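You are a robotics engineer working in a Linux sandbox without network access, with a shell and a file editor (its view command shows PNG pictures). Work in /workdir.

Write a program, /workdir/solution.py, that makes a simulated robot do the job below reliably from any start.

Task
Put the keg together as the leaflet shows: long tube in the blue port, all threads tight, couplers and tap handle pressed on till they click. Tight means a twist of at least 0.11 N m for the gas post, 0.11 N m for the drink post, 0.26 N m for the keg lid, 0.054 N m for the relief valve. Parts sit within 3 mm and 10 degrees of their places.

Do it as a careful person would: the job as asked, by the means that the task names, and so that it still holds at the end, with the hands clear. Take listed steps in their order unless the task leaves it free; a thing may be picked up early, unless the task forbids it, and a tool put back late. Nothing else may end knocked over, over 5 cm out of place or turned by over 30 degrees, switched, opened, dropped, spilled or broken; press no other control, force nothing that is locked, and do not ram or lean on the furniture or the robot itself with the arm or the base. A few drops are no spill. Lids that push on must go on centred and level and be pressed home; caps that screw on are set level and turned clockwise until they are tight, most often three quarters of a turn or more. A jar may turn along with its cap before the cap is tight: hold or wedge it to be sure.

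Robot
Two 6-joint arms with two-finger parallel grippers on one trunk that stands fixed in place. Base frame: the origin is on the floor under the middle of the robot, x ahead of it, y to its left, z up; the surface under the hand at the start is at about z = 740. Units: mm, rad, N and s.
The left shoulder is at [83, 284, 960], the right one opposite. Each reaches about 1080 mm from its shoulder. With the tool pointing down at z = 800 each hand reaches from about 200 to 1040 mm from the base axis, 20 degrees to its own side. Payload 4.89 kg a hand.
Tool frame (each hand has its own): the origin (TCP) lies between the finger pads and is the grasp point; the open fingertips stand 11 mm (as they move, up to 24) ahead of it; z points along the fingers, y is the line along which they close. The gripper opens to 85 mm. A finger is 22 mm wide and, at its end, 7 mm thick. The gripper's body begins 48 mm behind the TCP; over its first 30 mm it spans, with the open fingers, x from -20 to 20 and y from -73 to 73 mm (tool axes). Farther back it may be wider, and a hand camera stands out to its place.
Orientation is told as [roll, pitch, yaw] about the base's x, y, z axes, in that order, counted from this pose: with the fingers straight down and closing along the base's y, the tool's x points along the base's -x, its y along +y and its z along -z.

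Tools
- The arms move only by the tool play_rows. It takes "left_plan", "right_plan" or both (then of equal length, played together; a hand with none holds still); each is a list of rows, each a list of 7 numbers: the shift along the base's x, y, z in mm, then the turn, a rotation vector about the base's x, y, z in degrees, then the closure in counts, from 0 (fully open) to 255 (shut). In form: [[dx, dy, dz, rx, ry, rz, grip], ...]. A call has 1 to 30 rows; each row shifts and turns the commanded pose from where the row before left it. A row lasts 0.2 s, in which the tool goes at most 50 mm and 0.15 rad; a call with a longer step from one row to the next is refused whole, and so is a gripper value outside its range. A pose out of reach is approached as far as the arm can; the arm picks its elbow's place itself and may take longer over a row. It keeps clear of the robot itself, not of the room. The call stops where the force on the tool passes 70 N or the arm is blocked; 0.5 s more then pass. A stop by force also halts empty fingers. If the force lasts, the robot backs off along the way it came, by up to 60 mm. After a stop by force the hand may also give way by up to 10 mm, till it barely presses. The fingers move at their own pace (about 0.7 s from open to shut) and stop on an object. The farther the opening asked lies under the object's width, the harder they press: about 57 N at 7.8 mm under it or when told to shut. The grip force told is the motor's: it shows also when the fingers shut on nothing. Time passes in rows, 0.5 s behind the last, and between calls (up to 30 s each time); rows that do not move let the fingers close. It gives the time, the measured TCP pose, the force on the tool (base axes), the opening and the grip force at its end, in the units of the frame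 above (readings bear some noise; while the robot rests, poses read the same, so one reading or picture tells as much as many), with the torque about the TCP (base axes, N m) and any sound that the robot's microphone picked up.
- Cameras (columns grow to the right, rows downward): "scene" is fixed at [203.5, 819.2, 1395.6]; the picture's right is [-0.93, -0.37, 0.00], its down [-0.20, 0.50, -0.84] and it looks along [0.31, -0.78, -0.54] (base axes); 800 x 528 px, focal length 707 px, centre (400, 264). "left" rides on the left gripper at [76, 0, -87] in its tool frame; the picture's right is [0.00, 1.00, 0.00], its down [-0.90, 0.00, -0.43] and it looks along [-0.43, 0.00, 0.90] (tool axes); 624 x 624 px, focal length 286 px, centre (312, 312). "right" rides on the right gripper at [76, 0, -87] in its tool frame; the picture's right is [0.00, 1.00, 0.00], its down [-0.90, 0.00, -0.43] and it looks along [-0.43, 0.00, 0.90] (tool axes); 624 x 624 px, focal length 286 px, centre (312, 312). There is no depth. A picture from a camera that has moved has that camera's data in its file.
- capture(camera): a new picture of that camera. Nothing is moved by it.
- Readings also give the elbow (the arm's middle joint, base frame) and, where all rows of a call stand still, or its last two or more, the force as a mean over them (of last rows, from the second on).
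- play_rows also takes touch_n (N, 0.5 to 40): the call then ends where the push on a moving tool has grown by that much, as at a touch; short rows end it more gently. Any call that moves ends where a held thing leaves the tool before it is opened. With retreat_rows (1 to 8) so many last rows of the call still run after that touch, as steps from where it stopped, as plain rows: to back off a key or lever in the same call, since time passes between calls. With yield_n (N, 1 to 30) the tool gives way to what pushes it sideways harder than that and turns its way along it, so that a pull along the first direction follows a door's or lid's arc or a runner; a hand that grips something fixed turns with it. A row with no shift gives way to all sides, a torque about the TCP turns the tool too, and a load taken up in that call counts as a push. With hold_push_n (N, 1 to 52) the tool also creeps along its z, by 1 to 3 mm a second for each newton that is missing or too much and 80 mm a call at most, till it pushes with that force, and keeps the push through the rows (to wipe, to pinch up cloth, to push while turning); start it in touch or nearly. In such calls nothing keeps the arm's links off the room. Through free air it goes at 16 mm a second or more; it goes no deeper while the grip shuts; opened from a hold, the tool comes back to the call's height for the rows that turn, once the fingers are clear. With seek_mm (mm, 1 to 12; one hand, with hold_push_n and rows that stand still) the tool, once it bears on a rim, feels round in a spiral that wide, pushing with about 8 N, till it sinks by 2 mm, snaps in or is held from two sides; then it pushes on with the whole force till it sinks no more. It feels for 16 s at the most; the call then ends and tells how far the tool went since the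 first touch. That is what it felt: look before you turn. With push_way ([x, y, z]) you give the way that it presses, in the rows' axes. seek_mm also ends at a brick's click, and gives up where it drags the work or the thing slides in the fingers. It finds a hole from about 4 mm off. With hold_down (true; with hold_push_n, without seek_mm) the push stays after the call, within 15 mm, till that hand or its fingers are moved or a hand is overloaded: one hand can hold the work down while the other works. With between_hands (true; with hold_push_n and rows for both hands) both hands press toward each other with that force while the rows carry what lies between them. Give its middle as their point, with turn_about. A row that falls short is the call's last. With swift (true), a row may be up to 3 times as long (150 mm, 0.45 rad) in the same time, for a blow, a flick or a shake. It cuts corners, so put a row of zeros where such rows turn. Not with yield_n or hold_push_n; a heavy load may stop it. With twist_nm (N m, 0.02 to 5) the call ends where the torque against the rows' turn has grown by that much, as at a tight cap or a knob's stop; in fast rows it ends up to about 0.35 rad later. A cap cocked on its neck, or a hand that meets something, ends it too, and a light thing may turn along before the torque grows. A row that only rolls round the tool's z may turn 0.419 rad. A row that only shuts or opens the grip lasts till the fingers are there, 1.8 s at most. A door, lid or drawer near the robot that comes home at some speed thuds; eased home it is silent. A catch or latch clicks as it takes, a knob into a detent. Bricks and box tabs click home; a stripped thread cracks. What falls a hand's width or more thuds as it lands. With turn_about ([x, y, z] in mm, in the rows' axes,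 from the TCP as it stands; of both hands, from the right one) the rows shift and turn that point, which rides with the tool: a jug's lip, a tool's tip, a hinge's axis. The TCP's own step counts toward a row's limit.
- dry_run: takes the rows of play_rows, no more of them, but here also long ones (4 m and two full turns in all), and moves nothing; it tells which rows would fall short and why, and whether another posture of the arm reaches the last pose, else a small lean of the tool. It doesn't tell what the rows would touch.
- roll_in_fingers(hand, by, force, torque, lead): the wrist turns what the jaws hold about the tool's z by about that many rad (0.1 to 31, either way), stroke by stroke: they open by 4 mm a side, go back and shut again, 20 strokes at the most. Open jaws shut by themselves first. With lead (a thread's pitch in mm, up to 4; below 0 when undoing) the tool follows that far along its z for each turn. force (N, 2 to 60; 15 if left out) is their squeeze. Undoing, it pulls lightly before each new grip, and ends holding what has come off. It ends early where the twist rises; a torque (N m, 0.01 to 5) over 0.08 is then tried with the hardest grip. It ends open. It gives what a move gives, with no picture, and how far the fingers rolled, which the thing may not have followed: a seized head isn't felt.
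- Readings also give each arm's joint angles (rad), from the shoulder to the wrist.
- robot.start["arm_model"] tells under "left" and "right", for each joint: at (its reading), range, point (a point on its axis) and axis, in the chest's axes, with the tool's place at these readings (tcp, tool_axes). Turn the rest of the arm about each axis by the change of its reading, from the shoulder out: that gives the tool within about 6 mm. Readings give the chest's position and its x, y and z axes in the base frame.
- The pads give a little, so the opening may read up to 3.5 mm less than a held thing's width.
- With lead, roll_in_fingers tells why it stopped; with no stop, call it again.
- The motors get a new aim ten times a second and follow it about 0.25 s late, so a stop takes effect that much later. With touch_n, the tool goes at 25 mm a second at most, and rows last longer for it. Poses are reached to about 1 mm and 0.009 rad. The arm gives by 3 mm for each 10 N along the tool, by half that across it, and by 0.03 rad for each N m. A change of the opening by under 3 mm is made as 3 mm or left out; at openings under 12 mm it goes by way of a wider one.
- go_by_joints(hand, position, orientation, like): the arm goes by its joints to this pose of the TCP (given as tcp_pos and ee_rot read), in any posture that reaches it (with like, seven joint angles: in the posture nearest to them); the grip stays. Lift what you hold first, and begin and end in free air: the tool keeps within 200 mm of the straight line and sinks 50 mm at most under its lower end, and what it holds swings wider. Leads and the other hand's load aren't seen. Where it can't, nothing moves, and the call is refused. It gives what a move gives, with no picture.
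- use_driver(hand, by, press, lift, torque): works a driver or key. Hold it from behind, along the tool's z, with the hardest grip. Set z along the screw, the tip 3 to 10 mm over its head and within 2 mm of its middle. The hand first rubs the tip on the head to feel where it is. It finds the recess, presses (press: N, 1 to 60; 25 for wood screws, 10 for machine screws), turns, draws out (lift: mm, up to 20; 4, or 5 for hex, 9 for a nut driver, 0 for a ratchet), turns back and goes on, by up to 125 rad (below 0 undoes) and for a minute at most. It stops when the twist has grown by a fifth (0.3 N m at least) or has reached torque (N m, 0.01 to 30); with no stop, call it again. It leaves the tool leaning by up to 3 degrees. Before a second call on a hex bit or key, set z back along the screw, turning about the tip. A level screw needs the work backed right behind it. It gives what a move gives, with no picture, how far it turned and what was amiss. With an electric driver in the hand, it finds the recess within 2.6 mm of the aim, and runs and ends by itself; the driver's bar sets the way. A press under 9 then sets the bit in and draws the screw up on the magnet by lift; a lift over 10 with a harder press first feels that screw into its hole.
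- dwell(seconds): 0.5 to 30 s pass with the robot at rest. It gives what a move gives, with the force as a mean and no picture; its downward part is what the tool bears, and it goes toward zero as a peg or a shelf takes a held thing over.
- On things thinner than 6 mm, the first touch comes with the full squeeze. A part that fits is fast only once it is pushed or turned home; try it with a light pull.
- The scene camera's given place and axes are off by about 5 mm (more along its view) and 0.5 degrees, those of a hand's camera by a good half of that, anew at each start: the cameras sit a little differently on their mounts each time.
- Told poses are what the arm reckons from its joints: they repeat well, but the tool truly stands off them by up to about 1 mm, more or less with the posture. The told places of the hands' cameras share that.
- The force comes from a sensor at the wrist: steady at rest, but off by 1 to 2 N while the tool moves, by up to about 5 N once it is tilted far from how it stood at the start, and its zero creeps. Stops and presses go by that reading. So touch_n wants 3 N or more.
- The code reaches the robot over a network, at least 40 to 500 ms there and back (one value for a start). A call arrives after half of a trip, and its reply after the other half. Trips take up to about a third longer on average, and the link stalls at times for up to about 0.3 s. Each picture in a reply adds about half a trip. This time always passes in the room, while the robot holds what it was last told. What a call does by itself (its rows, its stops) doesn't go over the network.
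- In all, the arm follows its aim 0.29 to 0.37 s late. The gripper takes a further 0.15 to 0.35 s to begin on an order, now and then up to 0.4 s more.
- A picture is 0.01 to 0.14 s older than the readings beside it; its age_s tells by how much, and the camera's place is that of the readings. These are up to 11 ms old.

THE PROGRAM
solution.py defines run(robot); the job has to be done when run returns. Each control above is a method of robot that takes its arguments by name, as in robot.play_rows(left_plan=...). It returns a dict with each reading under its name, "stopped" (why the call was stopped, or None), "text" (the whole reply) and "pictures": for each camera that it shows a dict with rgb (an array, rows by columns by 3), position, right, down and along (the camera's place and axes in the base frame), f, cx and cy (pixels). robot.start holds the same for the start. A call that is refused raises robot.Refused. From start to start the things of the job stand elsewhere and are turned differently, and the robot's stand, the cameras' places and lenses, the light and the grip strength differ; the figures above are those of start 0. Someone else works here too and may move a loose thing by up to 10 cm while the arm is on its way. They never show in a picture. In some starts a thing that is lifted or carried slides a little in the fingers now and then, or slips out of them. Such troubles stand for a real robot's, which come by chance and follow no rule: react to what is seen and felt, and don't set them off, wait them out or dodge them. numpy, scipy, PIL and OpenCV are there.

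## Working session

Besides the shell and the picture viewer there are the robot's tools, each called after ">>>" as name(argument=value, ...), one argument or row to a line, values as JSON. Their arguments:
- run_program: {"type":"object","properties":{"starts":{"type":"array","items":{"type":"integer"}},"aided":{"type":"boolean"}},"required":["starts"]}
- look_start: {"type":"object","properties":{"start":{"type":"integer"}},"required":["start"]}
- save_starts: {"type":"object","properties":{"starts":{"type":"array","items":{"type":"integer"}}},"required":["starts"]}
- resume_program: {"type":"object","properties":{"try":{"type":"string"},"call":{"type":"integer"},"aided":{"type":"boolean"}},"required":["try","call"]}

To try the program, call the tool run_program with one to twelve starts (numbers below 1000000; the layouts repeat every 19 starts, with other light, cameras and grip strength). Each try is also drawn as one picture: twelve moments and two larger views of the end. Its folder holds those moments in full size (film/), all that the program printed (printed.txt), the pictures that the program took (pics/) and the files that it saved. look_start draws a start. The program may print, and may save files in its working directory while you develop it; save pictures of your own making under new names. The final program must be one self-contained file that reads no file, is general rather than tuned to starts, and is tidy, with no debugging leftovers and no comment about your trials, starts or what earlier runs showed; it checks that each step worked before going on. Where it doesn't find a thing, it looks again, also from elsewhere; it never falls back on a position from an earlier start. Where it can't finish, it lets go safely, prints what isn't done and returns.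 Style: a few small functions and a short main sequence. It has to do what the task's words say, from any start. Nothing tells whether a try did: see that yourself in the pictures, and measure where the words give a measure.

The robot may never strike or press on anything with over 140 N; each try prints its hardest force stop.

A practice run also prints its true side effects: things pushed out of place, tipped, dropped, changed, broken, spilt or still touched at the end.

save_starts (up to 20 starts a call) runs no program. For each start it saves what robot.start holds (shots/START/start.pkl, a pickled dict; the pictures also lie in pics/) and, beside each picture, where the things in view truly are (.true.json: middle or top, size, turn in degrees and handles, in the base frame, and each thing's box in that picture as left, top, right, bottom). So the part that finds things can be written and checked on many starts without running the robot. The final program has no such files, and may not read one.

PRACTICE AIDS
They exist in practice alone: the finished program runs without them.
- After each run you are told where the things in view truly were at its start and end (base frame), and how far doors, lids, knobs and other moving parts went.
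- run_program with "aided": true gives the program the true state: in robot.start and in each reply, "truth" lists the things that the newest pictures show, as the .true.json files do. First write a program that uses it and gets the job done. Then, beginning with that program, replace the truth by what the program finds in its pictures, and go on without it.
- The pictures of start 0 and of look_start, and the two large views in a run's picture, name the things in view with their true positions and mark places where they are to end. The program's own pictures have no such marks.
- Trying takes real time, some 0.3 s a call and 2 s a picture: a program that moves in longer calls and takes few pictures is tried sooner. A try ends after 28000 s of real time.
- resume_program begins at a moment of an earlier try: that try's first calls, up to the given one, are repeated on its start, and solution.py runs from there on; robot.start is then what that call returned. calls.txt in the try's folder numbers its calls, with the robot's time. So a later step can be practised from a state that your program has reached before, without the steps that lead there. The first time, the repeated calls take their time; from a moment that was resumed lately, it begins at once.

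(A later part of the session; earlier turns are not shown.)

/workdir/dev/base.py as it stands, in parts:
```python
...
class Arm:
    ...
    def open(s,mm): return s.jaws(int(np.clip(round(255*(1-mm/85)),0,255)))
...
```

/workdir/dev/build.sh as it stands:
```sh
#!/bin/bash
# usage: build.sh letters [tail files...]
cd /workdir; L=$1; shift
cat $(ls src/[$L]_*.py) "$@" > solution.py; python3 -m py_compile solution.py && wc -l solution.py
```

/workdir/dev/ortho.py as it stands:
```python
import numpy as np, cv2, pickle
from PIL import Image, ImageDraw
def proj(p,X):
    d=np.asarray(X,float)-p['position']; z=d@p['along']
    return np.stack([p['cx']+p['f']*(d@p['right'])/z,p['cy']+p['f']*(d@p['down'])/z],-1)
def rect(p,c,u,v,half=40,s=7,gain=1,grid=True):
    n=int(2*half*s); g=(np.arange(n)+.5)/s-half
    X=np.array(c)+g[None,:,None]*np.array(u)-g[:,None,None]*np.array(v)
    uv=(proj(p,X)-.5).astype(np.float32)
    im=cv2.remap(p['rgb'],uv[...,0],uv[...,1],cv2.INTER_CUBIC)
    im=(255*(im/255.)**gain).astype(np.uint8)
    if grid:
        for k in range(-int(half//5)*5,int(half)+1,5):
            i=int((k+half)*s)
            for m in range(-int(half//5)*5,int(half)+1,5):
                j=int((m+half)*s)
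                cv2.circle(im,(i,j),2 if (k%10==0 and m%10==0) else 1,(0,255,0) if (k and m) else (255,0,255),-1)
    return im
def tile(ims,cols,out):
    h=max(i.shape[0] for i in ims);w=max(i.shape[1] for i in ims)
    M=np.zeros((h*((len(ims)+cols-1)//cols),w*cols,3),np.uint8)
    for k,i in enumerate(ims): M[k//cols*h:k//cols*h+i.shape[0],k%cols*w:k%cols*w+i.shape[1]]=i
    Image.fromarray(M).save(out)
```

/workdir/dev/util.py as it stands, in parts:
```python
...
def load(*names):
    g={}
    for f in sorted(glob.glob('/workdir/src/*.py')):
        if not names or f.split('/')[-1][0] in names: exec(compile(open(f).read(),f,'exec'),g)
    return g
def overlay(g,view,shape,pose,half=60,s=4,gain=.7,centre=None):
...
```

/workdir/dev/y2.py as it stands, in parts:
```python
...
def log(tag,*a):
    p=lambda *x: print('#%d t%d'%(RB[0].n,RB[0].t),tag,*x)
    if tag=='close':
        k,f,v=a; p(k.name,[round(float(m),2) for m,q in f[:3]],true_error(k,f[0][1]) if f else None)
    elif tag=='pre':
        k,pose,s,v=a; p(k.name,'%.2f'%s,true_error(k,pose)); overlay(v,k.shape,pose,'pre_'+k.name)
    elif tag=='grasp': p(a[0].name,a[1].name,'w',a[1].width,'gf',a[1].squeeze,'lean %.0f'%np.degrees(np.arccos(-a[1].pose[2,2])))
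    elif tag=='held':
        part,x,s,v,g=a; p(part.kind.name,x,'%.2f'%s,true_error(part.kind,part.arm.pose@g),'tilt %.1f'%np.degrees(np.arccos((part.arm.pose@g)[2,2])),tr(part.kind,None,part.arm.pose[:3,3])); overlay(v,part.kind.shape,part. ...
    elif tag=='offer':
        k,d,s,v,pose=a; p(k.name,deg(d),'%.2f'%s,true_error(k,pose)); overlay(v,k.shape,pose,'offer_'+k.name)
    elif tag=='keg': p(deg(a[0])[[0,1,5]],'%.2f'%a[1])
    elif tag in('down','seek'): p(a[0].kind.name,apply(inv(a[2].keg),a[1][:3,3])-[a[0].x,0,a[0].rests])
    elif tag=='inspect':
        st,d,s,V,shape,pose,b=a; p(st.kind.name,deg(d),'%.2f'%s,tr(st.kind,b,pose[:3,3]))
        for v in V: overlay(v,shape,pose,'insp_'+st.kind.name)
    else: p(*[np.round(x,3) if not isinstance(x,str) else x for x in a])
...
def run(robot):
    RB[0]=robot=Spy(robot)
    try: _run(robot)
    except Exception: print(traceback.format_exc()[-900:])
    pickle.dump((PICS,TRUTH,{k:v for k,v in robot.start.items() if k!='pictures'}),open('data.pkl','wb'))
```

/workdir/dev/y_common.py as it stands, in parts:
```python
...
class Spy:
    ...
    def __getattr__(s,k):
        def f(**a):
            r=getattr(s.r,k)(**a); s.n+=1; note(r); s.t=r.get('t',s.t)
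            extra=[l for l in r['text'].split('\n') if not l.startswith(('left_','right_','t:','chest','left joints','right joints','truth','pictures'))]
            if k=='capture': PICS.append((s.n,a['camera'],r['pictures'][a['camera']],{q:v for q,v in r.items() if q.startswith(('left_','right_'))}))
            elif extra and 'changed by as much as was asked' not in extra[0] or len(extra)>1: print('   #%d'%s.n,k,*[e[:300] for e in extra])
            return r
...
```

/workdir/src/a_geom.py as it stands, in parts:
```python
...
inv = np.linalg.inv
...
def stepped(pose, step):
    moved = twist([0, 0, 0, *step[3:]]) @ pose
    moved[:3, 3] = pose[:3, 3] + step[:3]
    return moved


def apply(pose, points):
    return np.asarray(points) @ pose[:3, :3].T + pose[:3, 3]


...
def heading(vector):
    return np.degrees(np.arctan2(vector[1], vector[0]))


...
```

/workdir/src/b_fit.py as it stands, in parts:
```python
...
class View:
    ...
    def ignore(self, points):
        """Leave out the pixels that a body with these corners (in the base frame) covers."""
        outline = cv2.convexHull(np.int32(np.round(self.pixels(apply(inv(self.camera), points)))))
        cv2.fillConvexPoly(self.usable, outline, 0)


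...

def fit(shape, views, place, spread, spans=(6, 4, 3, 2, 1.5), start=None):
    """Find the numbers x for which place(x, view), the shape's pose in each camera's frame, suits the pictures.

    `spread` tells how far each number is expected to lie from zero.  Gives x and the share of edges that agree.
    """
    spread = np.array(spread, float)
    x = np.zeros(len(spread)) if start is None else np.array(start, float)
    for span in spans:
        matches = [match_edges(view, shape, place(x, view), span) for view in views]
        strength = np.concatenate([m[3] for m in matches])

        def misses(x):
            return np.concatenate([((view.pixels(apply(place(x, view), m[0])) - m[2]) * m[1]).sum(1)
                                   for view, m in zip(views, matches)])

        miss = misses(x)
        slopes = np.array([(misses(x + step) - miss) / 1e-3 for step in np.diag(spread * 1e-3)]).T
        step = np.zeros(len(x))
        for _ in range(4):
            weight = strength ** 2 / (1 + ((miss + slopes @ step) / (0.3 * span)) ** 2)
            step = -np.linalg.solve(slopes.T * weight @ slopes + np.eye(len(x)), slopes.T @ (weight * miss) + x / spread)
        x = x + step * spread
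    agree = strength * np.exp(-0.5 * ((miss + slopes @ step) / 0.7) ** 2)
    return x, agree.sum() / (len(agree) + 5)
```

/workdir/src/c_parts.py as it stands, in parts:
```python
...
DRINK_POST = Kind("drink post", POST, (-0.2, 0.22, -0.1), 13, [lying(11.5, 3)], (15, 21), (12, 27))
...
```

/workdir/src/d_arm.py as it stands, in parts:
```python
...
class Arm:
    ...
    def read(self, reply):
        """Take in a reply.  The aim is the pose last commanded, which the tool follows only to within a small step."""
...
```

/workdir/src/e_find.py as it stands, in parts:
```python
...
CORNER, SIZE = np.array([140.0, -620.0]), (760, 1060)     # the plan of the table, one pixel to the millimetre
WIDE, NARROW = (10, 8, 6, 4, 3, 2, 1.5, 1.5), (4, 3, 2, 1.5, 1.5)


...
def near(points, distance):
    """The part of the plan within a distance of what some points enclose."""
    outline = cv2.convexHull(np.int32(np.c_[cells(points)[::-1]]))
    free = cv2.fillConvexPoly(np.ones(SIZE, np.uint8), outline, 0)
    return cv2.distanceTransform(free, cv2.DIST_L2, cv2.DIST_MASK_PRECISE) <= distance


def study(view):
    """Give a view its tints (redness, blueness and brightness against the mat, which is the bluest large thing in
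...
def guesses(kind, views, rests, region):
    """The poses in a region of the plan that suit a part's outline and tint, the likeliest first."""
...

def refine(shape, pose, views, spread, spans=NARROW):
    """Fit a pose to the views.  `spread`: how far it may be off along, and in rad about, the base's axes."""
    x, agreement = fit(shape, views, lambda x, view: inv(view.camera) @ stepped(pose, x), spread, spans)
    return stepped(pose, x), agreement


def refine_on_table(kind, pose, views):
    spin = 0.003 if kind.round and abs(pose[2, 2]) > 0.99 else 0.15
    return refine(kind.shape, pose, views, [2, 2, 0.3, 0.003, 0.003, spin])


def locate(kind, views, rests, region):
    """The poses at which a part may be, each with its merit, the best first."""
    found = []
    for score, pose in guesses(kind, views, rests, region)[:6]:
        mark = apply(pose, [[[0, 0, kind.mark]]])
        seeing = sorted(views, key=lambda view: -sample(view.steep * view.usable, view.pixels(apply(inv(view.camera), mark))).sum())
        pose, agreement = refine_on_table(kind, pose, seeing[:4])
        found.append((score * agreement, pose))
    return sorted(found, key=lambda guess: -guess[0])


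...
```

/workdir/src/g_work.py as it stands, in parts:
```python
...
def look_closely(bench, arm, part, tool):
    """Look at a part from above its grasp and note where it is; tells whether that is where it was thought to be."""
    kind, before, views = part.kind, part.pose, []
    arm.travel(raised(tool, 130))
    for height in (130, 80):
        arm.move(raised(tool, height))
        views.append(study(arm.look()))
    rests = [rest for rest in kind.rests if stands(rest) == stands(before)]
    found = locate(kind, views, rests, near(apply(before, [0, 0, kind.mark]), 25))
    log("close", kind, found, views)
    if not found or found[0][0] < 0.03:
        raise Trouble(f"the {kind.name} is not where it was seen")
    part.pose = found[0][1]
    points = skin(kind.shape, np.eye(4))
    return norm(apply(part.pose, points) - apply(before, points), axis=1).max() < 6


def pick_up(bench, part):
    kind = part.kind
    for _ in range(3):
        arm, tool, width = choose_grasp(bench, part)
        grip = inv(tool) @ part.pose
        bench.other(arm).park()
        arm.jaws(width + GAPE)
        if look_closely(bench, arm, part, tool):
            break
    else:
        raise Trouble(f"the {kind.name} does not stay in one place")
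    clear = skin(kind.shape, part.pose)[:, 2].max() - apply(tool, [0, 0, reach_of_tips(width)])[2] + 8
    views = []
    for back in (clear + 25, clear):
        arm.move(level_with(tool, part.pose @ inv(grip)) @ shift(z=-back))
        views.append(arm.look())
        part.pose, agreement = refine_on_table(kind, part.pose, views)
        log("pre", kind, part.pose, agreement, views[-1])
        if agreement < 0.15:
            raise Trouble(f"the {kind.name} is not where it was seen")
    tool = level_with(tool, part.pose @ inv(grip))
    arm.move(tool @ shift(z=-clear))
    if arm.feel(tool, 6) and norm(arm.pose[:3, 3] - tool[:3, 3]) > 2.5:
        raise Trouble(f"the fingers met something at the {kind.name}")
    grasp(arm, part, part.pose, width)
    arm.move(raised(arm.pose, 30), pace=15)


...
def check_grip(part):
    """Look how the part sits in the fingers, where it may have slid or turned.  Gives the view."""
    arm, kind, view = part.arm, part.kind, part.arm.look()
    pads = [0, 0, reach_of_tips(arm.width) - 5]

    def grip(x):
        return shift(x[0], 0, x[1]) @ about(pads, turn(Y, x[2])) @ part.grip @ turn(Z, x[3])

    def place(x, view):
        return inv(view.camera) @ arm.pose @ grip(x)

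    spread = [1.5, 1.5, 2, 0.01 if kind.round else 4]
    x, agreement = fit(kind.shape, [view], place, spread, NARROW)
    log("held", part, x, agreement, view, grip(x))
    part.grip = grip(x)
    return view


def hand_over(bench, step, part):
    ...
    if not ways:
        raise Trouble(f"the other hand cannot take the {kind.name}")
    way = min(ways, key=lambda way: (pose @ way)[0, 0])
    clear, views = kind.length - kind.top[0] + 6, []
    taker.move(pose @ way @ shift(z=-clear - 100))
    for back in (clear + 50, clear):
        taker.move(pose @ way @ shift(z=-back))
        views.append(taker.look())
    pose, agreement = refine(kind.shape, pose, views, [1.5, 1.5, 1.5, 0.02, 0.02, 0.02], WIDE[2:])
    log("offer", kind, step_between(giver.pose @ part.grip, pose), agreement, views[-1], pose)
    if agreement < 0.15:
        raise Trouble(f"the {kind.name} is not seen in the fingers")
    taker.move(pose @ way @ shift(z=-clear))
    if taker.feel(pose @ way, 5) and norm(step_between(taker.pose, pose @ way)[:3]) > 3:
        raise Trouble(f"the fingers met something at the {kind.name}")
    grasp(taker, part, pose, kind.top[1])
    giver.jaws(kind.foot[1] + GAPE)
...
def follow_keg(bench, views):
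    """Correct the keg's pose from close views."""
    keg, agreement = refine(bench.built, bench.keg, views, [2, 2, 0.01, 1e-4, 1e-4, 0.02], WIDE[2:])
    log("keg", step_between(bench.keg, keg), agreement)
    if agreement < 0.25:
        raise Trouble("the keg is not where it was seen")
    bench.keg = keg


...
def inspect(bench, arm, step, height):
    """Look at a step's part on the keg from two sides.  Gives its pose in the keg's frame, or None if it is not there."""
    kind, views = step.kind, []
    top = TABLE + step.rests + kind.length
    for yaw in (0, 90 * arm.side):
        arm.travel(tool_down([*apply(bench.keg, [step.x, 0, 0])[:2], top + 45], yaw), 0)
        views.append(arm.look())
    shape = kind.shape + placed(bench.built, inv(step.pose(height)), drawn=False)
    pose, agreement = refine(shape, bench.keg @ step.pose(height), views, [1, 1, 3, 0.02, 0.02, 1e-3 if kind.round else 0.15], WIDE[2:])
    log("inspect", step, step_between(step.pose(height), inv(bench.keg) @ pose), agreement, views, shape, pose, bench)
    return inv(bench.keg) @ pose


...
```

>>> run_program(
  starts=[0,6,7],
  aided=true,
)

```text
start 0: the program ran to its end; ended at 578 s after 307 calls; force stops 0; side effects: none; picture: runs/017_start0/film.png
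truly, at the start (base frame, mm): small keg middle [465.0, -10.0, 813.0], turned -91.0 degrees; short gas tube middle [553.0, -145.0, 769.0], turned -102.0 degrees; sprung poppet middle [289.0, 254.0, 753.0], turned 114.0 degrees; long dip tube middle [533.0, 144.0, 813.0], turned -90.0 degrees; sprung poppet middle [496.0, 195.0, 753.0], turned -81.0 degrees; neck gasket middle [631.0, 125.0, 745.0], turned 166.0 degrees; gas post middle [284.0, 204.0, 751.0], turned -68.0 degrees; gas coupler middle [605.0, -243.0, 753.0], turned 17.0 degrees; drink post middle [614.0, 227.0, 751.0], turned 78.0 degrees; tap coupler middle [321.0, -13.0, 750.0], turned -40.0 degrees; keg lid middle [615.0, -141.0, 755.0], turned 115.0 degrees; relief valve middle [621.0, 27.0, 750.0], turned 78.0 degrees; tap handle middle [368.0, -185.0, 750.0], turned 147.0 degrees; end panel middle [500.0, -336.0, 844.0], turned -90.0 degrees; end panel middle [500.0, -372.0, 844.0], turned -90.0 degrees; short divider middle [378.0, -336.0, 771.0], turned -90.0 degrees
truly, at the end (base frame, mm): small keg middle [466.0, -11.0, 813.0], turned -91.0 degrees; short gas tube middle [466.0, 52.0, 863.0], turned -28.0 degrees; sprung poppet middle [464.0, -73.0, 897.0], turned -169.0 degrees; long dip tube middle [465.0, -73.0, 822.0], turned -90.0 degrees; sprung poppet middle [466.0, 51.0, 897.0], turned -6.0 degrees; neck gasket middle [631.0, 125.0, 745.0], turned 166.0 degrees; gas post middle [284.0, 204.0, 751.0], turned -68.0 degrees; gas coupler middle [605.0, -243.0, 753.0], turned 17.0 degrees; drink post middle [465.0, -73.0, 890.0], turned 101.0 degrees; tap coupler middle [321.0, -13.0, 750.0], turned -40.0 degrees; keg lid middle [615.0, -141.0, 755.0], turned 115.0 degrees; relief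 valve middle [621.0, 27.0, 750.0], turned 78.0 degrees; tap handle middle [368.0, -185.0, 750.0], turned 147.0 degrees; tube rack middle [460.0, 145.0, 757.0], turned -90.0 degrees; end panel middle [500.0, -336.0, 844.0], turned -90.0 degrees; small flask middle [330.0, 595.0, 781.0], turned -90.0 degrees
85  0.57  0.38  0.  ] 0.54 T [62.9 -1.2] z[143. 170.] tilt 0 yaw -170.0
#220 t364 close poppet [0.19, 0.0] [ 0.77  1.02 -0.47]
#222 t365 pre poppet 0.57 [ 0.52  1.23 -0.48]
#224 t367 pre poppet 0.57 [ 0.44  1.08 -0.45]
#226 t370 grasp poppet left w 9.2 gf 41.9 lean 0
#235 t383 held poppet [-0.49 -0.21 -0.63  0.  ] 0.53 [-0.2  -0.31 -0.05] tilt 0.7 T [467.0, 51.0, 921.0] z[167. 194.] tilt 0 yaw -7.0
#235 t383 keg [ 0.15 -0.12 -0.34] 0.50
#237 t387 down poppet [-0.23  0.24  0.76]
#246 t397 inspect poppet [-0.13 -0.47  1.09  0.27  0.51  0.  ] 0.55 T [-62.3  -0.8] z[143. 170.] tilt 0 yaw -7.0
#255 t408 close drink post [0.05] [ 2.29 -1.12 -0.12]
#257 t411 pre drink post 0.36 [ 2.7  -1.43 -0.08]
#259 t412 pre drink post 0.35 [ 2.27 -1.53  0.01]
#264 t419 grasp drink post left w 26.4 gf 27.5 lean 0
#272 t435 held drink post [-0.49  0.19 -0.81  0.  ] 0.35 [0.51 0.65 0.78] tilt 44.1 T [466.0, -24.0, 1069.0] z[306. 353.] tilt 45 yaw 91.0
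#280 t445 offer drink post [-0.7   0.95  0.86  1.17 -0.46 -0.44] 0.42 [1.28 0.04 0.24]
#285 t453 grasp drink post right w 21.9 gf 33.4 lean 45
#293 t466 held drink post [-0.35  0.09 -1.17  0.  ] 0.33 [ 0.55 -0.03 -1.76] tilt 1.3 T [465.0, -73.0, 944.0] z[183. 226.] tilt 1 yaw 91.0
#293 t466 keg [-0.21  0.29  0.16] 0.47
#295 t471 down drink post [ 0.74 -0.29  1.5 ]
#303 t480 inspect drink post [-0.3   0.42  0.8  -0.   -0.25 -0.  ] 0.40 T [63.  1.] z[133. 175.] tilt 0 yaw 92.0
   #306 roll_in_fingers fingers rolled: 17.977 strokes: 7
   #307 roll_in_fingers fingers rolled: 0.646 strokes: 2 stopped: the twist at the wrist rose to the torque asked for
    ~~~~^^^^^^^
  File "solution.py", line 1010, in run
    do_step(bench, step)
    ~~~~~~~^^^^^^^^^^^^^
  File "solution.py", line 996, in do_step
    screw(bench, arm, step)
    ~~~~~^^^^^^^^^^^^^^^^^^
  File "solution.py", line 957, in screw
    arm.jaws(kind.top[1] + GAPE)
    ~~~~~~~~^^^^^^^^^^^^^^^^^^^^
  File "solution.py", line 419, in jaws
    self.play([[0, 0, 0, 0, 0, 0, self.counts]])
    ~~~~~~~~~^^^^^^^^^^^^^^^^^^^^^^^^^^^^^^^^^^^
  File "solution.py", line 397, in play
    self.aim = stepped(self.aim, [*row[:3], *np.radians(row[3:6])])
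               ~~~~~~~^^^^^^^^^^^^^^^^^^^^^^^^^^^^^^^^^^^^^^^^^^^^^
  File "solution.py", line 46, in stepped
    moved = twist([0, 0, 0, *step[3:]]) @ pose
            ~~~~~~~~~~~~~~~~~~~~~~~~~~~~^~~~~~
ValueError: matmul: Input operand 1 does not have enough dimensions (has 0, gufunc core with signature (n?,k),(k,m?)->(n?,m?) requires 1)

start 6: the program ran to its end; ended at 430 s after 258 calls; force stops 0; side effects: none; picture: runs/017_start6/film.png
truly, at the start (base frame, mm): small keg middle [536.0, -117.0, 813.0], turned -83.0 degrees; short gas tube middle [376.0, -19.0, 769.0], turned -131.0 degrees; sprung poppet middle [560.0, 100.0, 753.0], turned -5.0 degrees; long dip tube middle [618.0, 34.0, 813.0], turned -97.0 degrees; sprung poppet middle [409.0, -154.0, 753.0], turned 9.0 degrees; neck gasket middle [631.0, -263.0, 745.0], turned 100.0 degrees; gas post middle [519.0, 152.0, 751.0], turned 162.0 degrees; gas coupler middle [363.0, -292.0, 753.0], turned -126.0 degrees; drink post middle [399.0, 110.0, 751.0], turned 120.0 degrees; tap coupler middle [585.0, -357.0, 750.0], turned -22.0 degrees; keg lid middle [467.0, -263.0, 755.0], turned -84.0 degrees; relief valve middle [678.0, 60.0, 750.0], turned -173.0 degrees; tap handle middle [729.0, -54.0, 750.0], turned 167.0 degrees; end panel middle [600.0, -436.0, 844.0], turned -90.0 degrees; end panel middle [600.0, -472.0, 844.0], turned -90.0 degrees; short divider middle [478.0, -436.0, 771.0], turned -90.0 degrees
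truly, at the end (base frame, mm): small keg middle [536.0, -117.0, 813.0], turned -83.0 degrees; sprung poppet middle [544.0, -179.0, 897.0], turned -6.0 degrees; neck gasket middle [631.0, -263.0, 745.0], turned 100.0 degrees; gas post middle [519.0, 152.0, 751.0], turned 162.0 degrees; gas coupler middle [363.0, -292.0, 753.0], turned -126.0 degrees; drink post middle [399.0, 110.0, 751.0], turned 120.0 degrees; tap coupler middle [585.0, -357.0, 750.0], turned -22.0 degrees; keg lid middle [467.0, -263.0, 755.0], turned -84.0 degrees; relief valve middle [678.0, 60.0, 750.0], turned -173.0 degrees; tap handle middle [729.0, -54.0, 750.0], turned 167.0 degrees; wooden lid middle [430.0, 245.0, 754.0], turned -90.0 degrees; tube rack middle [546.0, 42.0, 757.0], turned -97.0 degrees; small sieve middle [430.0, 327.0, 748.0], turned -90.0 degrees; end panel middle [600.0, -472.0, 844.0], turned -90.0 degrees; short divider middle [478.0, -472.0, 771.0], turned -90.0 degrees; side slat middle [540.0, -544.0, 771.0], turned 0.0 degrees
 -0.67  0.4 ] tilt 0.1 T [547.0, -180.0, 967.0] z[157. 297.] tilt 0 yaw -108.0
#117 t227 keg [-2.68 -0.27  0.08] 0.53
#119 t235 down long tube [-0.05  0.01 -0.11]
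#126 t244 inspect long tube [ 0.15  0.03 -0.26 -0.17  0.31  0.  ] 0.44 T [61.8  0.9] z[ 13. 152.] tilt 0 yaw -108.0
#134 t256 close short tube [0.25] [0.9  0.79 0.48]
#136 t257 pre short tube 0.58 [1.2  0.57 0.5 ]
#139 t260 pre short tube 0.57 [1.18 0.57 0.54]
#141 t264 grasp short tube left w 14.4 gf 44.0 lean 0
#150 t275 held short tube [-0.48  0.16 -1.01  0.  ] 0.52 [ 1.07  0.23 -0.13] tilt 1.0 T [529.0, -56.0, 925.0] z[156. 214.] tilt 1 yaw -131.0
#150 t275 keg [ 0.6   0.09 -0.14] 0.52
#152 t280 down short tube [-0.23 -0.18  0.29]
#158 t288 inspect short tube [ 0.51 -0.23 -0.48  0.04  0.42  0.  ] 0.46 T [-62.1   0.8] z[ 95. 152.] tilt 0 yaw -132.0
#169 t308 close poppet [0.12, 0.0] [-1.93  0.23 -0.48]
#171 t309 pre poppet 0.44 [-2.38  0.23 -0.49]
#173 t311 pre poppet 0.42 [-2.07  0.1  -0.47]
#175 t315 grasp poppet right w 9.3 gf 41.9 lean 8
#184 t327 held poppet [-0.18 -0.   -0.16  0.  ] 0.54 [-1.86  0.37 -0.29] tilt 0.1 T [542.0, -179.0, 920.0] z[167. 194.] tilt 0 yaw -6.0
#184 t327 keg [1.87 0.04 0.25] 0.43
#186 t330 down poppet [-0.24  0.61  0.29]
#192 t338 inspect poppet [ 0.06 -0.09  1.11  0.73 -0.21 -0.  ] 0.48 T [61.6 -1.7] z[143. 170.] tilt 0 yaw -6.0
#205 t360 close poppet [0.11] [ 0.43  1.05 -0.49]
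#209 t364 pre poppet 0.45 [ 0.28  0.82 -0.49]
#211 t365 pre poppet 0.49 [ 0.13  0.78 -0.5 ]
#213 t369 grasp poppet left w 9.3 gf 42.1 lean 0
#220 t379 held poppet [-0.44  0.13 -1.74  0.  ] 0.33 [-0.06  0.14  0.36] tilt 1.6 T [531.0, -56.0, 921.0] z[167. 194.] tilt 0 yaw -18.0
#220 t379 keg [-2.06 -0.28 -0.31] 0.48
#222 t382 down poppet [-0.    0.17  0.36]
#232 t395 inspect poppet [ 0.31 -1.01  1.28  0.62  0.08  0.  ] 0.55 T [-62.4  -0. ] z[143. 170.] tilt 0 yaw -18.0
#242 t408 close drink post [0.04] [ 3.09 -4.91 -0.2 ]
#250 t418 close drink post [0.05] [-0.22  0.83 -0.14]
#258 t429 close drink post [0.03] [ 3.13 -5.18 -0.18]
Traceback (most recent call last):
  File "solution.py", line 1082, in run
    try: _run(robot)
         ~~~~^^^^^^^
  File "solution.py", line 1010, in run
    do_step(bench, step)
    ~~~~~~~^^^^^^^^^^^^^
  File "solution.py", line 990, in do_step
    pick_up(bench, part)
    ~~~~~~~^^^^^^^^^^^^^
  File "solution.py", line 809, in pick_up
    raise Trouble(f"the {kind.name} does not stay in one place")
<run_path>.Trouble: the drink post does not stay in one place

start 7: the program ran to its end; ended at 511 s after 295 calls; force stops 0; side effects: none; picture: runs/017_start7/film.png
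truly, at the start (base frame, mm): small keg middle [504.0, 20.0, 813.0], turned -89.0 degrees; short gas tube middle [359.0, 8.0, 769.0], turned 96.0 degrees; sprung poppet middle [371.0, 120.0, 753.0], turned 141.0 degrees; long dip tube middle [566.0, 212.0, 813.0], turned -70.0 degrees; sprung poppet middle [495.0, -106.0, 753.0], turned -45.0 degrees; neck gasket middle [563.0, -186.0, 745.0], turned -175.0 degrees; gas post middle [657.0, 152.0, 751.0], turned -77.0 degrees; gas coupler middle [341.0, -261.0, 753.0], turned 32.0 degrees; drink post middle [680.0, 14.0, 751.0], turned 140.0 degrees; tap coupler middle [387.0, -152.0, 750.0], turned -163.0 degrees; keg lid middle [702.0, -63.0, 755.0], turned -115.0 degrees; relief valve middle [315.0, -179.0, 750.0], turned -24.0 degrees; tap handle middle [319.0, 151.0, 750.0], turned 174.0 degrees; wooden lid middle [380.0, 345.0, 754.0], turned -90.0 degrees; small sieve middle [380.0, 427.0, 748.0], turned -90.0 degrees; tube rack middle [497.0, 187.0, 757.0], turned -70.0 degrees
truly, at the end (base frame, mm): small keg middle [504.0, 20.0, 813.0], turned -89.0 degrees; short gas tube middle [503.0, 82.0, 863.0], turned 97.0 degrees; sprung poppet middle [503.0, 81.0, 897.0], turned 140.0 degrees; sprung poppet middle [504.0, -41.0, 897.0], turned -121.0 degrees; neck gasket middle [563.0, -186.0, 745.0], turned -175.0 degrees; gas post middle [657.0, 152.0, 751.0], turned -77.0 degrees; gas coupler middle [341.0, -261.0, 753.0], turned 32.0 degrees; drink post middle [505.0, -42.0, 890.0], turned -79.0 degrees; tap coupler middle [387.0, -152.0, 750.0], turned -163.0 degrees; keg lid middle [702.0, -63.0, 755.0], turned -115.0 degrees; relief valve middle [315.0, -179.0, 750.0], turned -24.0 degrees; tap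 handle middle [319.0, 151.0, 750.0], turned 174.0 degrees; tube rack middle [497.0, 187.0, 757.0], turned -70.0 degrees; carrying handle middle [376.0, -605.0, 761.0], turned 0.0 degrees; end panel middle [550.0, -336.0, 844.0], turned -90.0 degrees; side slat middle [490.0, -444.0, 771.0], turned 0.0 degrees
.24]
#192 t296 inspect poppet [-0.14 -0.98  0.88  0.57 -0.39 -0.  ] 0.52 T [62.4 -1.3] z[143. 170.] tilt 0 yaw -121.0
#205 t315 close poppet [0.1, 0.0] [-1.5   0.93 -0.48]
#208 t317 pre poppet 0.45 [-1.2   1.06 -0.48]
#210 t318 pre poppet 0.47 [-1.51  0.91 -0.52]
#212 t321 grasp poppet left w 9.2 gf 37.1 lean 0
#217 t329 held poppet [ 0.13 -0.07  0.31 -0.  ] 0.31 [-1.17  0.25  0.01] tilt 0.4 T [501.0, 84.0, 920.0] z[167. 194.] tilt 1 yaw 141.0
#217 t329 keg [ 0.66 -2.18 -0.74] 0.47
#220 t332 down poppet [0.29 0.2  0.29]
#226 t339 inspect poppet [ 0.78 -0.22  1.2   0.39  0.25  0.  ] 0.54 T [-61.8  -1.2] z[143. 170.] tilt 0 yaw 140.0
#239 t360 close drink post [0.07, 0.01] [-1.76  0.72 -0.14]
#241 t362 pre drink post 0.39 [-1.87  1.06 -0.13]
#243 t363 pre drink post 0.37 [-1.56  1.2  -0.1 ]
#246 t368 grasp drink post right w 26.8 gf 31.1 lean 0
#253 t378 held drink post [ 0.39 -0.08  0.25 -0.  ] 0.33 [-0.46  0.85  1.73] tilt 44.9 T [504.0, 33.0, 1071.0] z[308. 354.] tilt 45 yaw -90.0
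#260 t386 offer drink post [-0.03 -0.73  0.77 -0.79 -0.69  0.69] 0.41 [-0.32  1.36  1.19]
#264 t393 grasp drink post left w 22.0 gf 48.7 lean 45
#279 t414 held drink post [-0.49 -0.34 -2.   -0.  ] 0.29 [-0.77  0.13 -0.81] tilt 2.1 T [506.0, -43.0, 945.0] z[184. 226.] tilt 1 yaw -90.0
#279 t414 keg [0.15 0.27 0.21] 0.47
#281 t418 down drink post [-0.8  -0.29  1.49]
#292 t430 inspect drink post [-0.29 -0.18  0.33 -0.34  0.03 -0.  ] 0.35 T [61.5 -0.5] z[133. 175.] tilt 0 yaw -90.0
   #295 roll_in_fingers fingers rolled: 18.064 strokes: 8 stopped: the twist at the wrist rose to the torque asked for
    ~~~~^^^^^^^
  File "solution.py", line 1010, in run
    do_step(bench, step)
    ~~~~~~~^^^^^^^^^^^^^
  File "solution.py", line 996, in do_step
    screw(bench, arm, step)
    ~~~~~^^^^^^^^^^^^^^^^^^
  File "solution.py", line 957, in screw
    arm.jaws(kind.top[1] + GAPE)
    ~~~~~~~~^^^^^^^^^^^^^^^^^^^^
  File "solution.py", line 419, in jaws
    self.play([[0, 0, 0, 0, 0, 0, self.counts]])
    ~~~~~~~~~^^^^^^^^^^^^^^^^^^^^^^^^^^^^^^^^^^^
  File "solution.py", line 397, in play
    self.aim = stepped(self.aim, [*row[:3], *np.radians(row[3:6])])
               ~~~~~~~^^^^^^^^^^^^^^^^^^^^^^^^^^^^^^^^^^^^^^^^^^^^^
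  File "solution.py", line 46, in stepped
    moved = twist([0, 0, 0, *step[3:]]) @ pose
            ~~~~~~~~~~~~~~~~~~~~~~~~~~~~^~~~~~
ValueError: matmul: Input operand 1 does not have enough dimensions (has 0, gufunc core with signature (n?,k),(k,m?)->(n?,m?) requires 1)
```

```bash
cd /workdir; sed -i '/^    arm.aim = None$/d' src/g_work.py
cat >> dev/util.py <<'EOF'
def shots(g,run,mounts=None):
    """all views of a y2 run by call number; calibrated from the first survey"""
    import os
    f=f'/workdir/runs/{run}/data.pkl'; P,T,S=pickle.load(open(f,'rb')); V={}
    M=np.eye(4); M[:3,:3]=g['Rotation'].from_matrix(np.array([[0,1,0],[-.9,0,-.43],[-.43,0,.9]]).T).as_matrix(); M[:3,3]=76,0,-87
    for n,cam,pic,rd in P:
        v=g['View'](pic); v.tool=v.camera@np.linalg.inv(M); v.hand=cam; v.n=n; v.width=rd.get('width',40) if isinstance(rd,dict) else rd; V[n]=v
        for box in g['gripper_boxes'](v.width)[:-2]: v.ignore(g['apply'](v.tool,g['grid'](*box)))
    L=list(V.values()); c=f.replace('data.pkl','cal.pkl')
    if not os.path.exists(c):
        out={}; K=g['find_keg']([g['study'](v) for v in L[:20]])
        for n,vs in (('left',L[20:25]),('right',L[25:30])):
            place=lambda x,v: g['inv'](v.camera@g['twist'](x[:6]))@K@g['twist']([x[6],x[7],0,0,0,x[8]])
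            x,s=g['fit'](g['KEG'],vs,place,[3,3,3,.006,.006,.006,5,5,.05],g['WIDE'])
            out[n]=g['twist'](x[:6]),K@g['twist']([x[6],x[7],0,0,0,x[8]])
        pickle.dump(out,open(c,'wb'))
    cal=pickle.load(open(c,'rb'))
    for v in L: v.camera=v.camera@cal[v.hand][0]
    return V,T,cal
EOF
cat > dev/u3.py <<'EOF'
from util import *
g=load(); globals().update({k:v for k,v in g.items() if k[0]!='_'})
from PIL import Image
V,T,cal=shots(g,'017_start6'); ns=list(V)[-6:]; print(ns); k=DRINK_POST; c=T['drink post'][0]['centre']; ims=[]
for i in (0,2):
    vs=[study(V[n]) for n in ns[i:i+2]]
    G=guesses(k,vs,k.rests,near(c,40)); print([(round(float(s),3),p[:2,3],round(heading(p[:3,2]))) for s,p in G])
    r=locate(k,vs,k.rests,near(c,40)); print([(round(float(s),3),p[:2,3],round(heading(p[:3,2]))) for s,p in r])
    for v in vs: ims.append(overlay(g,v,k.shape,inv(v.camera)@r[0][1],50,4))
Image.fromarray(np.hstack(ims)).save('/workdir/view/a.png')
EOF
cd dev; python3 u3.py
```

```text
[238, 242, 248, 250, 256, 258]
[(0.172, array([405.49,  95.76]), 120)]
[(0.037, array([405.38,  98.61]), 123)]
[(0.16, array([406.49,  94.76]), 120)]
[(0.052, array([408.11,  92.29]), 121)]
```

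View /workdir/view/a.png

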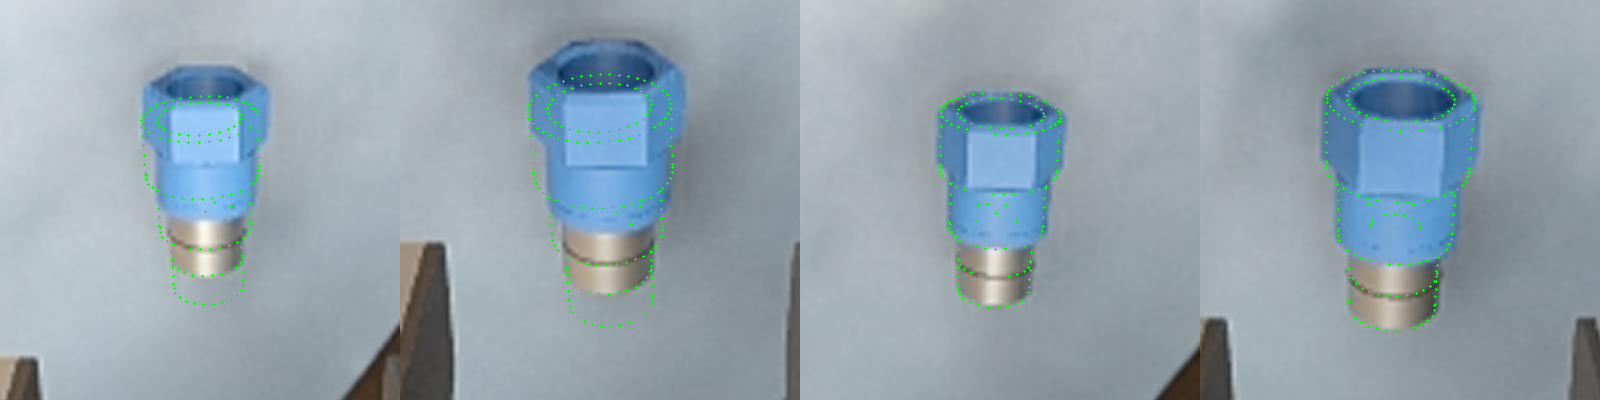

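```bash
cd /workdir; cat >> src/b_fit.py <<'EOF'


def search(shape, views, place, spread, strides):
    """Like `fit`, but a fit that begins a stride away in one of the first numbers takes over if it is clearly better."""
    best = fit(shape, views, place, spread)
    strides = np.eye(len(strides), len(spread)) * np.reshape(strides, (-1, 1))
    for _ in range(3 if strides.any() else 0):
        rival = max((fit(shape, views, place, spread, start=best[0] + stride) for stride in (*strides, *-strides)),
                    key=lambda result: result[1])
        if rival[1] < best[1] + 0.025:
            break
        best = rival
    return best
EOF
python3 - <<'EOF'
import re
s=open('/workdir/src/b_fit.py').read()
s=s.replace("spans=(6, 4, 3, 2, 1.5), start=None","spans=(4, 3, 2, 1.5, 1.5), start=None")
open('/workdir/src/b_fit.py','w').write(s)
s=open('/workdir/src/e_find.py').read()
s=s.replace('''WIDE, NARROW = (10, 8, 6, 4, 3, 2, 1.5, 1.5), (4, 3, 2, 1.5, 1.5)
''','''WIDE = (10, 8, 6, 4, 3, 2, 1.5, 1.5)
''')
s=s.replace('''def refine(shape, pose, views, spread, spans=NARROW):
    """Fit a pose to the views.  `spread`: how far it may be off along, and in rad about, the base's axes."""
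    x, agreement = fit(shape, views, lambda x, view: inv(view.camera) @ stepped(pose, x), spread, spans)
''','''def refine(shape, pose, views, spread, strides=()):
    """Fit a pose to the views.  `spread`: how far it may be off along, and in rad about, the base's axes."""
    x, agreement = search(shape, views, lambda x, view: inv(view.camera) @ stepped(pose, x), spread, strides)
''')
s=s.replace('''def refine_on_table(kind, pose, views):''','''def refine_on_table(kind, pose, views, strides=()):''')
s=s.replace('''[2, 2, 0.3, 0.003, 0.003, spin])''','''[2, 2, 0.3, 0.003, 0.003, spin], strides)''')
s=s.replace('''def locate(kind, views, rests, region):''','''def locate(kind, views, rests, region, strides=()):''')
s=s.replace('''refine_on_table(kind, pose, seeing[:4])''','''refine_on_table(kind, pose, seeing[:4], strides)''')
open('/workdir/src/e_find.py','w').write(s)
s=open('/workdir/src/g_work.py').read()
s=s.replace("near(apply(before, [0, 0, kind.mark]), 25))","near(apply(before, [0, 0, kind.mark]), 25), (4, 4))")
s=s.replace("found[0][0] < 0.03","found[0][0] < 0.02")
s=s.replace("part.pose, agreement = refine_on_table(kind, part.pose, views)","part.pose, agreement = refine_on_table(kind, part.pose, views, (2.5, 2.5))")
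s=s.replace("x, agreement = fit(kind.shape, [view], place, spread, NARROW)","x, agreement = search(kind.shape, [view], place, spread, (2.5, 3, 6))")
s=s.replace("[1.5, 1.5, 1.5, 0.02, 0.02, 0.02], WIDE[2:])","[1.5, 1.5, 1.5, 0.02, 0.02, 0.02], (2.5, 2.5, 2.5))")
s=s.replace("[2, 2, 0.01, 1e-4, 1e-4, 0.02], WIDE[2:])","[2, 2, 0.01, 1e-4, 1e-4, 0.02], (2.5, 2.5))")
s=s.replace("1e-3 if kind.round else 0.15], WIDE[2:])","1e-3 if kind.round else 0.15], (2, 2, 3))")
open('/workdir/src/g_work.py','w').write(s)
s=open('/workdir/dev/y_common.py').read()
s=s.replace("PICS=[]\n","PICS=[]\nimport builtins\nLOG=open('log.txt','w')\ndef say(*a): builtins.print(*a,file=LOG,flush=True)\n")
s=s.replace("print('   #%d'","say('   #%d'")
s=s.replace("s.t=r.get('t',s.t)","s.t=r.get('t',s.t); s.w={h:r.get(h+'_gripper_width',s.w[h]) for h in s.w}").replace("s.t=0;","s.t=0; s.w={'left':85,'right':85};")
s=s.replace("{q:v for q,v in r.items() if q.startswith(('left_','right_'))}))","s.w[a['camera']]))")
open('/workdir/dev/y_common.py','w').write(s)
s=open('/workdir/dev/y2.py').read()
s=s.replace("p=lambda *x: print(","p=lambda *x: say(").replace("print(traceback.format_exc()[-900:])","print(traceback.format_exc()[-200:]); say(traceback.format_exc())")
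open('/workdir/dev/y2.py','w').write(s)
EOF
dev/build.sh a-g dev/y_common.py dev/y2.py; cd dev; sed -i 's/r=locate(k,vs,k.rests,near(c,40))/r=locate(k,vs,k.rests,near(c,40),(4,4))/' u3.py; python3 u3.py
```

```text
1099 solution.py
[238, 242, 248, 250, 256, 258]
[(0.172, array([405.49,  95.76]), 120)]
[(0.06, array([407.96,  92.23]), 121)]
[(0.16, array([406.49,  94.76]), 120)]
[(0.052, array([408.11,  92.29]), 121)]
```

>>> run_program(
  starts=[0,6,7,8],
  aided=true,
)

```text
start 0: the program ran to its end; ended at 867 s after 436 calls; force stops 0; side effects: keg gasket is still touched; picture: runs/018_start0/film.png
truly, at the start (base frame, mm): small keg middle [465.0, -10.0, 813.0], turned -91.0 degrees; short gas tube middle [553.0, -145.0, 769.0], turned -102.0 degrees; sprung poppet middle [289.0, 254.0, 753.0], turned 114.0 degrees; long dip tube middle [533.0, 144.0, 813.0], turned -90.0 degrees; sprung poppet middle [496.0, 195.0, 753.0], turned -81.0 degrees; neck gasket middle [631.0, 125.0, 745.0], turned 166.0 degrees; gas post middle [284.0, 204.0, 751.0], turned -68.0 degrees; gas coupler middle [605.0, -243.0, 753.0], turned 17.0 degrees; drink post middle [614.0, 227.0, 751.0], turned 78.0 degrees; tap coupler middle [321.0, -13.0, 750.0], turned -40.0 degrees; keg lid middle [615.0, -141.0, 755.0], turned 115.0 degrees; relief valve middle [621.0, 27.0, 750.0], turned 78.0 degrees; tap handle middle [368.0, -185.0, 750.0], turned 147.0 degrees; end panel middle [500.0, -336.0, 844.0], turned -90.0 degrees; end panel middle [500.0, -372.0, 844.0], turned -90.0 degrees; short divider middle [378.0, -336.0, 771.0], turned -90.0 degrees
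truly, at the end (base frame, mm): small keg middle [465.0, -10.0, 813.0], turned -91.0 degrees; sprung poppet middle [464.0, -72.0, 897.0], turned -170.0 degrees; sprung poppet middle [466.0, 51.0, 897.0], turned -6.0 degrees; neck gasket middle [466.0, -11.0, 888.0], turned 167.0 degrees; gas post middle [466.0, 52.0, 890.0], turned 97.0 degrees; gas coupler middle [605.0, -243.0, 753.0], turned 17.0 degrees; drink post middle [465.0, -72.0, 890.0], turned 91.0 degrees; tap coupler middle [321.0, -13.0, 750.0], turned -40.0 degrees; keg lid middle [615.0, -141.0, 755.0], turned 115.0 degrees; relief valve middle [621.0, 27.0, 750.0], turned 78.0 degrees; tap handle middle [368.0, -185.0, 750.0], turned 147.0 degrees; tube rack middle [460.0, 145.0, 757.0], turned -90.0 degrees; end panel middle [500.0, -372.0, 844.0], turned -90.0 degrees; side slat middle [440.0, -444.0, 771.0], turned 0.0 degrees; carrier base middle [445.0, -605.0, 746.0], turned -90.0 degrees; carrying handle middle [326.0, -605.0, 761.0], turned 0.0 degrees
rm = set_down(bench, step, part)
  File "solution.py", line 942, in set_down
    raise Trouble(f"the {kind.name} does not go into its place")
<run_path>.Trouble: the gasket does not go into its place

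start 6: the program ran to its end; ended at 511 s after 298 calls; force stops 1, the hardest at 70 N; side effects: none; picture: runs/018_start6/film.png
truly, at the start (base frame, mm): small keg middle [536.0, -117.0, 813.0], turned -83.0 degrees; short gas tube middle [376.0, -19.0, 769.0], turned -131.0 degrees; sprung poppet middle [560.0, 100.0, 753.0], turned -5.0 degrees; long dip tube middle [618.0, 34.0, 813.0], turned -97.0 degrees; sprung poppet middle [409.0, -154.0, 753.0], turned 9.0 degrees; neck gasket middle [631.0, -263.0, 745.0], turned 100.0 degrees; gas post middle [519.0, 152.0, 751.0], turned 162.0 degrees; gas coupler middle [363.0, -292.0, 753.0], turned -126.0 degrees; drink post middle [399.0, 110.0, 751.0], turned 120.0 degrees; tap coupler middle [585.0, -357.0, 750.0], turned -22.0 degrees; keg lid middle [467.0, -263.0, 755.0], turned -84.0 degrees; relief valve middle [678.0, 60.0, 750.0], turned -173.0 degrees; tap handle middle [729.0, -54.0, 750.0], turned 167.0 degrees; end panel middle [600.0, -436.0, 844.0], turned -90.0 degrees; end panel middle [600.0, -472.0, 844.0], turned -90.0 degrees; short divider middle [478.0, -436.0, 771.0], turned -90.0 degrees
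truly, at the end (base frame, mm): small keg middle [544.0, -126.0, 813.0], turned -91.0 degrees; short gas tube middle [546.0, -64.0, 863.0], turned -140.0 degrees; sprung poppet middle [546.0, -64.0, 897.0], turned -14.0 degrees; long dip tube middle [544.0, -188.0, 822.0], turned -105.0 degrees; sprung poppet middle [544.0, -188.0, 897.0], turned -14.0 degrees; neck gasket middle [631.0, -263.0, 745.0], turned 100.0 degrees; gas post middle [519.0, 152.0, 751.0], turned 162.0 degrees; gas coupler middle [363.0, -292.0, 753.0], turned -126.0 degrees; drink post middle [544.0, -188.0, 894.0], turned 84.0 degrees; tap coupler middle [585.0, -357.0, 750.0], turned -22.0 degrees; keg lid middle [467.0, -263.0, 755.0], turned -84.0 degrees; relief valve middle [678.0, 60.0, 750.0], turned -173.0 degrees; tap handle middle [729.0, -54.0, 750.0], turned 167.0 degrees; end panel middle [600.0, -436.0, 844.0], turned -90.0 degrees; tube rack middle [546.0, 42.0, 757.0], turned -97.0 degrees; small flask middle [430.0, 495.0, 781.0], turned -90.0 degrees
h>.Trouble: the right arm was stopped: stopped in row 1 (right hand): the force on the tool passed its limit at 70 N (the readings are from after the stop); the commanded pose is now the measured one

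start 7: the program ran to its end; ended at 766 s after 437 calls; force stops 0; side effects: keg gas post is still touched; picture: runs/018_start7/film.png
truly, at the start (base frame, mm): small keg middle [504.0, 20.0, 813.0], turned -89.0 degrees; short gas tube middle [359.0, 8.0, 769.0], turned 96.0 degrees; sprung poppet middle [371.0, 120.0, 753.0], turned 141.0 degrees; long dip tube middle [566.0, 212.0, 813.0], turned -70.0 degrees; sprung poppet middle [495.0, -106.0, 753.0], turned -45.0 degrees; neck gasket middle [563.0, -186.0, 745.0], turned -175.0 degrees; gas post middle [657.0, 152.0, 751.0], turned -77.0 degrees; gas coupler middle [341.0, -261.0, 753.0], turned 32.0 degrees; drink post middle [680.0, 14.0, 751.0], turned 140.0 degrees; tap coupler middle [387.0, -152.0, 750.0], turned -163.0 degrees; keg lid middle [702.0, -63.0, 755.0], turned -115.0 degrees; relief valve middle [315.0, -179.0, 750.0], turned -24.0 degrees; tap handle middle [319.0, 151.0, 750.0], turned 174.0 degrees; wooden lid middle [380.0, 345.0, 754.0], turned -90.0 degrees; small sieve middle [380.0, 427.0, 748.0], turned -90.0 degrees; tube rack middle [497.0, 187.0, 757.0], turned -70.0 degrees
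truly, at the end (base frame, mm): small keg middle [501.0, 23.0, 813.0], turned -100.0 degrees; sprung poppet middle [512.0, 84.0, 897.0], turned 134.0 degrees; long dip tube middle [490.0, -38.0, 822.0], turned -73.0 degrees; sprung poppet middle [489.0, -38.0, 897.0], turned -125.0 degrees; neck gasket middle [563.0, -186.0, 745.0], turned -175.0 degrees; gas post middle [512.0, 84.0, 894.0], turned 80.0 degrees; gas coupler middle [341.0, -261.0, 753.0], turned 32.0 degrees; drink post middle [490.0, -38.0, 890.0], turned -94.0 degrees; tap coupler middle [387.0, -152.0, 750.0], turned -163.0 degrees; keg lid middle [702.0, -63.0, 755.0], turned -115.0 degrees; relief valve middle [315.0, -179.0, 750.0], turned -24.0 degrees; tap handle middle [319.0, 151.0, 750.0], turned 174.0 degrees; tube rack middle [497.0, 187.0, 757.0], turned -70.0 degrees; keg leaflet middle [862.0, 40.0, 873.0], turned -90.0 degrees; enamel tray middle [560.0, 455.0, 750.0], turned -90.0 degrees; end panel middle [550.0, -336.0, 844.0], turned -90.0 degrees
lf.move(target)
    ~~~~~~~~~^^^^^^^^
  File "solution.py", line 424, in move
    raise Trouble(f"the {self.name} arm fell short of its goal")
<run_path>.Trouble: the right arm fell short of its goal

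start 8: the program ran to its end; ended at 581 s after 343 calls; force stops 0; side effects: none; picture: runs/018_start8/film.png
truly, at the start (base frame, mm): small keg middle [417.0, -15.0, 813.0], turned -82.0 degrees; short gas tube middle [544.0, 92.0, 769.0], turned -18.0 degrees; sprung poppet middle [328.0, 232.0, 753.0], turned 74.0 degrees; long dip tube middle [481.0, 130.0, 813.0], turned -92.0 degrees; sprung poppet middle [284.0, 8.0, 753.0], turned 8.0 degrees; neck gasket middle [435.0, -188.0, 745.0], turned 101.0 degrees; gas post middle [261.0, 240.0, 751.0], turned 34.0 degrees; gas coupler middle [344.0, -192.0, 753.0], turned -26.0 degrees; drink post middle [473.0, 217.0, 751.0], turned 85.0 degrees; tap coupler middle [238.0, -70.0, 750.0], turned -50.0 degrees; keg lid middle [237.0, 117.0, 755.0], turned 153.0 degrees; relief valve middle [262.0, -142.0, 750.0], turned 104.0 degrees; tap handle middle [248.0, 17.0, 750.0], turned 171.0 degrees; end panel middle [450.0, -336.0, 844.0], turned -90.0 degrees; enamel tray middle [460.0, 455.0, 750.0], turned -90.0 degrees; end panel middle [450.0, -372.0, 844.0], turned -90.0 degrees
truly, at the end (base frame, mm): small keg middle [413.0, -18.0, 813.0], turned -79.0 degrees; short gas tube middle [402.0, 43.0, 863.0], turned -15.0 degrees; sprung poppet middle [424.0, -79.0, 897.0], turned 75.0 degrees; long dip tube middle [425.0, -79.0, 822.0], turned -91.0 degrees; sprung poppet middle [402.0, 42.0, 897.0], turned 10.0 degrees; gas post middle [261.0, 240.0, 751.0], turned 34.0 degrees; gas coupler middle [344.0, -192.0, 753.0], turned -26.0 degrees; drink post middle [424.0, -79.0, 890.0], turned 77.0 degrees; tap coupler middle [238.0, -70.0, 750.0], turned -50.0 degrees; keg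 lid middle [237.0, 117.0, 755.0], turned 153.0 degrees; relief valve middle [262.0, -142.0, 750.0], turned 104.0 degrees; tap handle middle [248.0, 17.0, 750.0], turned 171.0 degrees; wooden lid middle [280.0, 345.0, 754.0], turned -90.0 degrees; small flask middle [280.0, 595.0, 781.0], turned -90.0 degrees; flask funnel middle [280.0, 510.0, 768.0], turned -90.0 degrees; enamel tray middle [460.0, 455.0, 750.0], turned -90.0 degrees
lf.move(target)
    ~~~~~~~~~^^^^^^^^
  File "solution.py", line 424, in move
    raise Trouble(f"the {self.name} arm fell short of its goal")
<run_path>.Trouble: the right arm fell short of its goal
```

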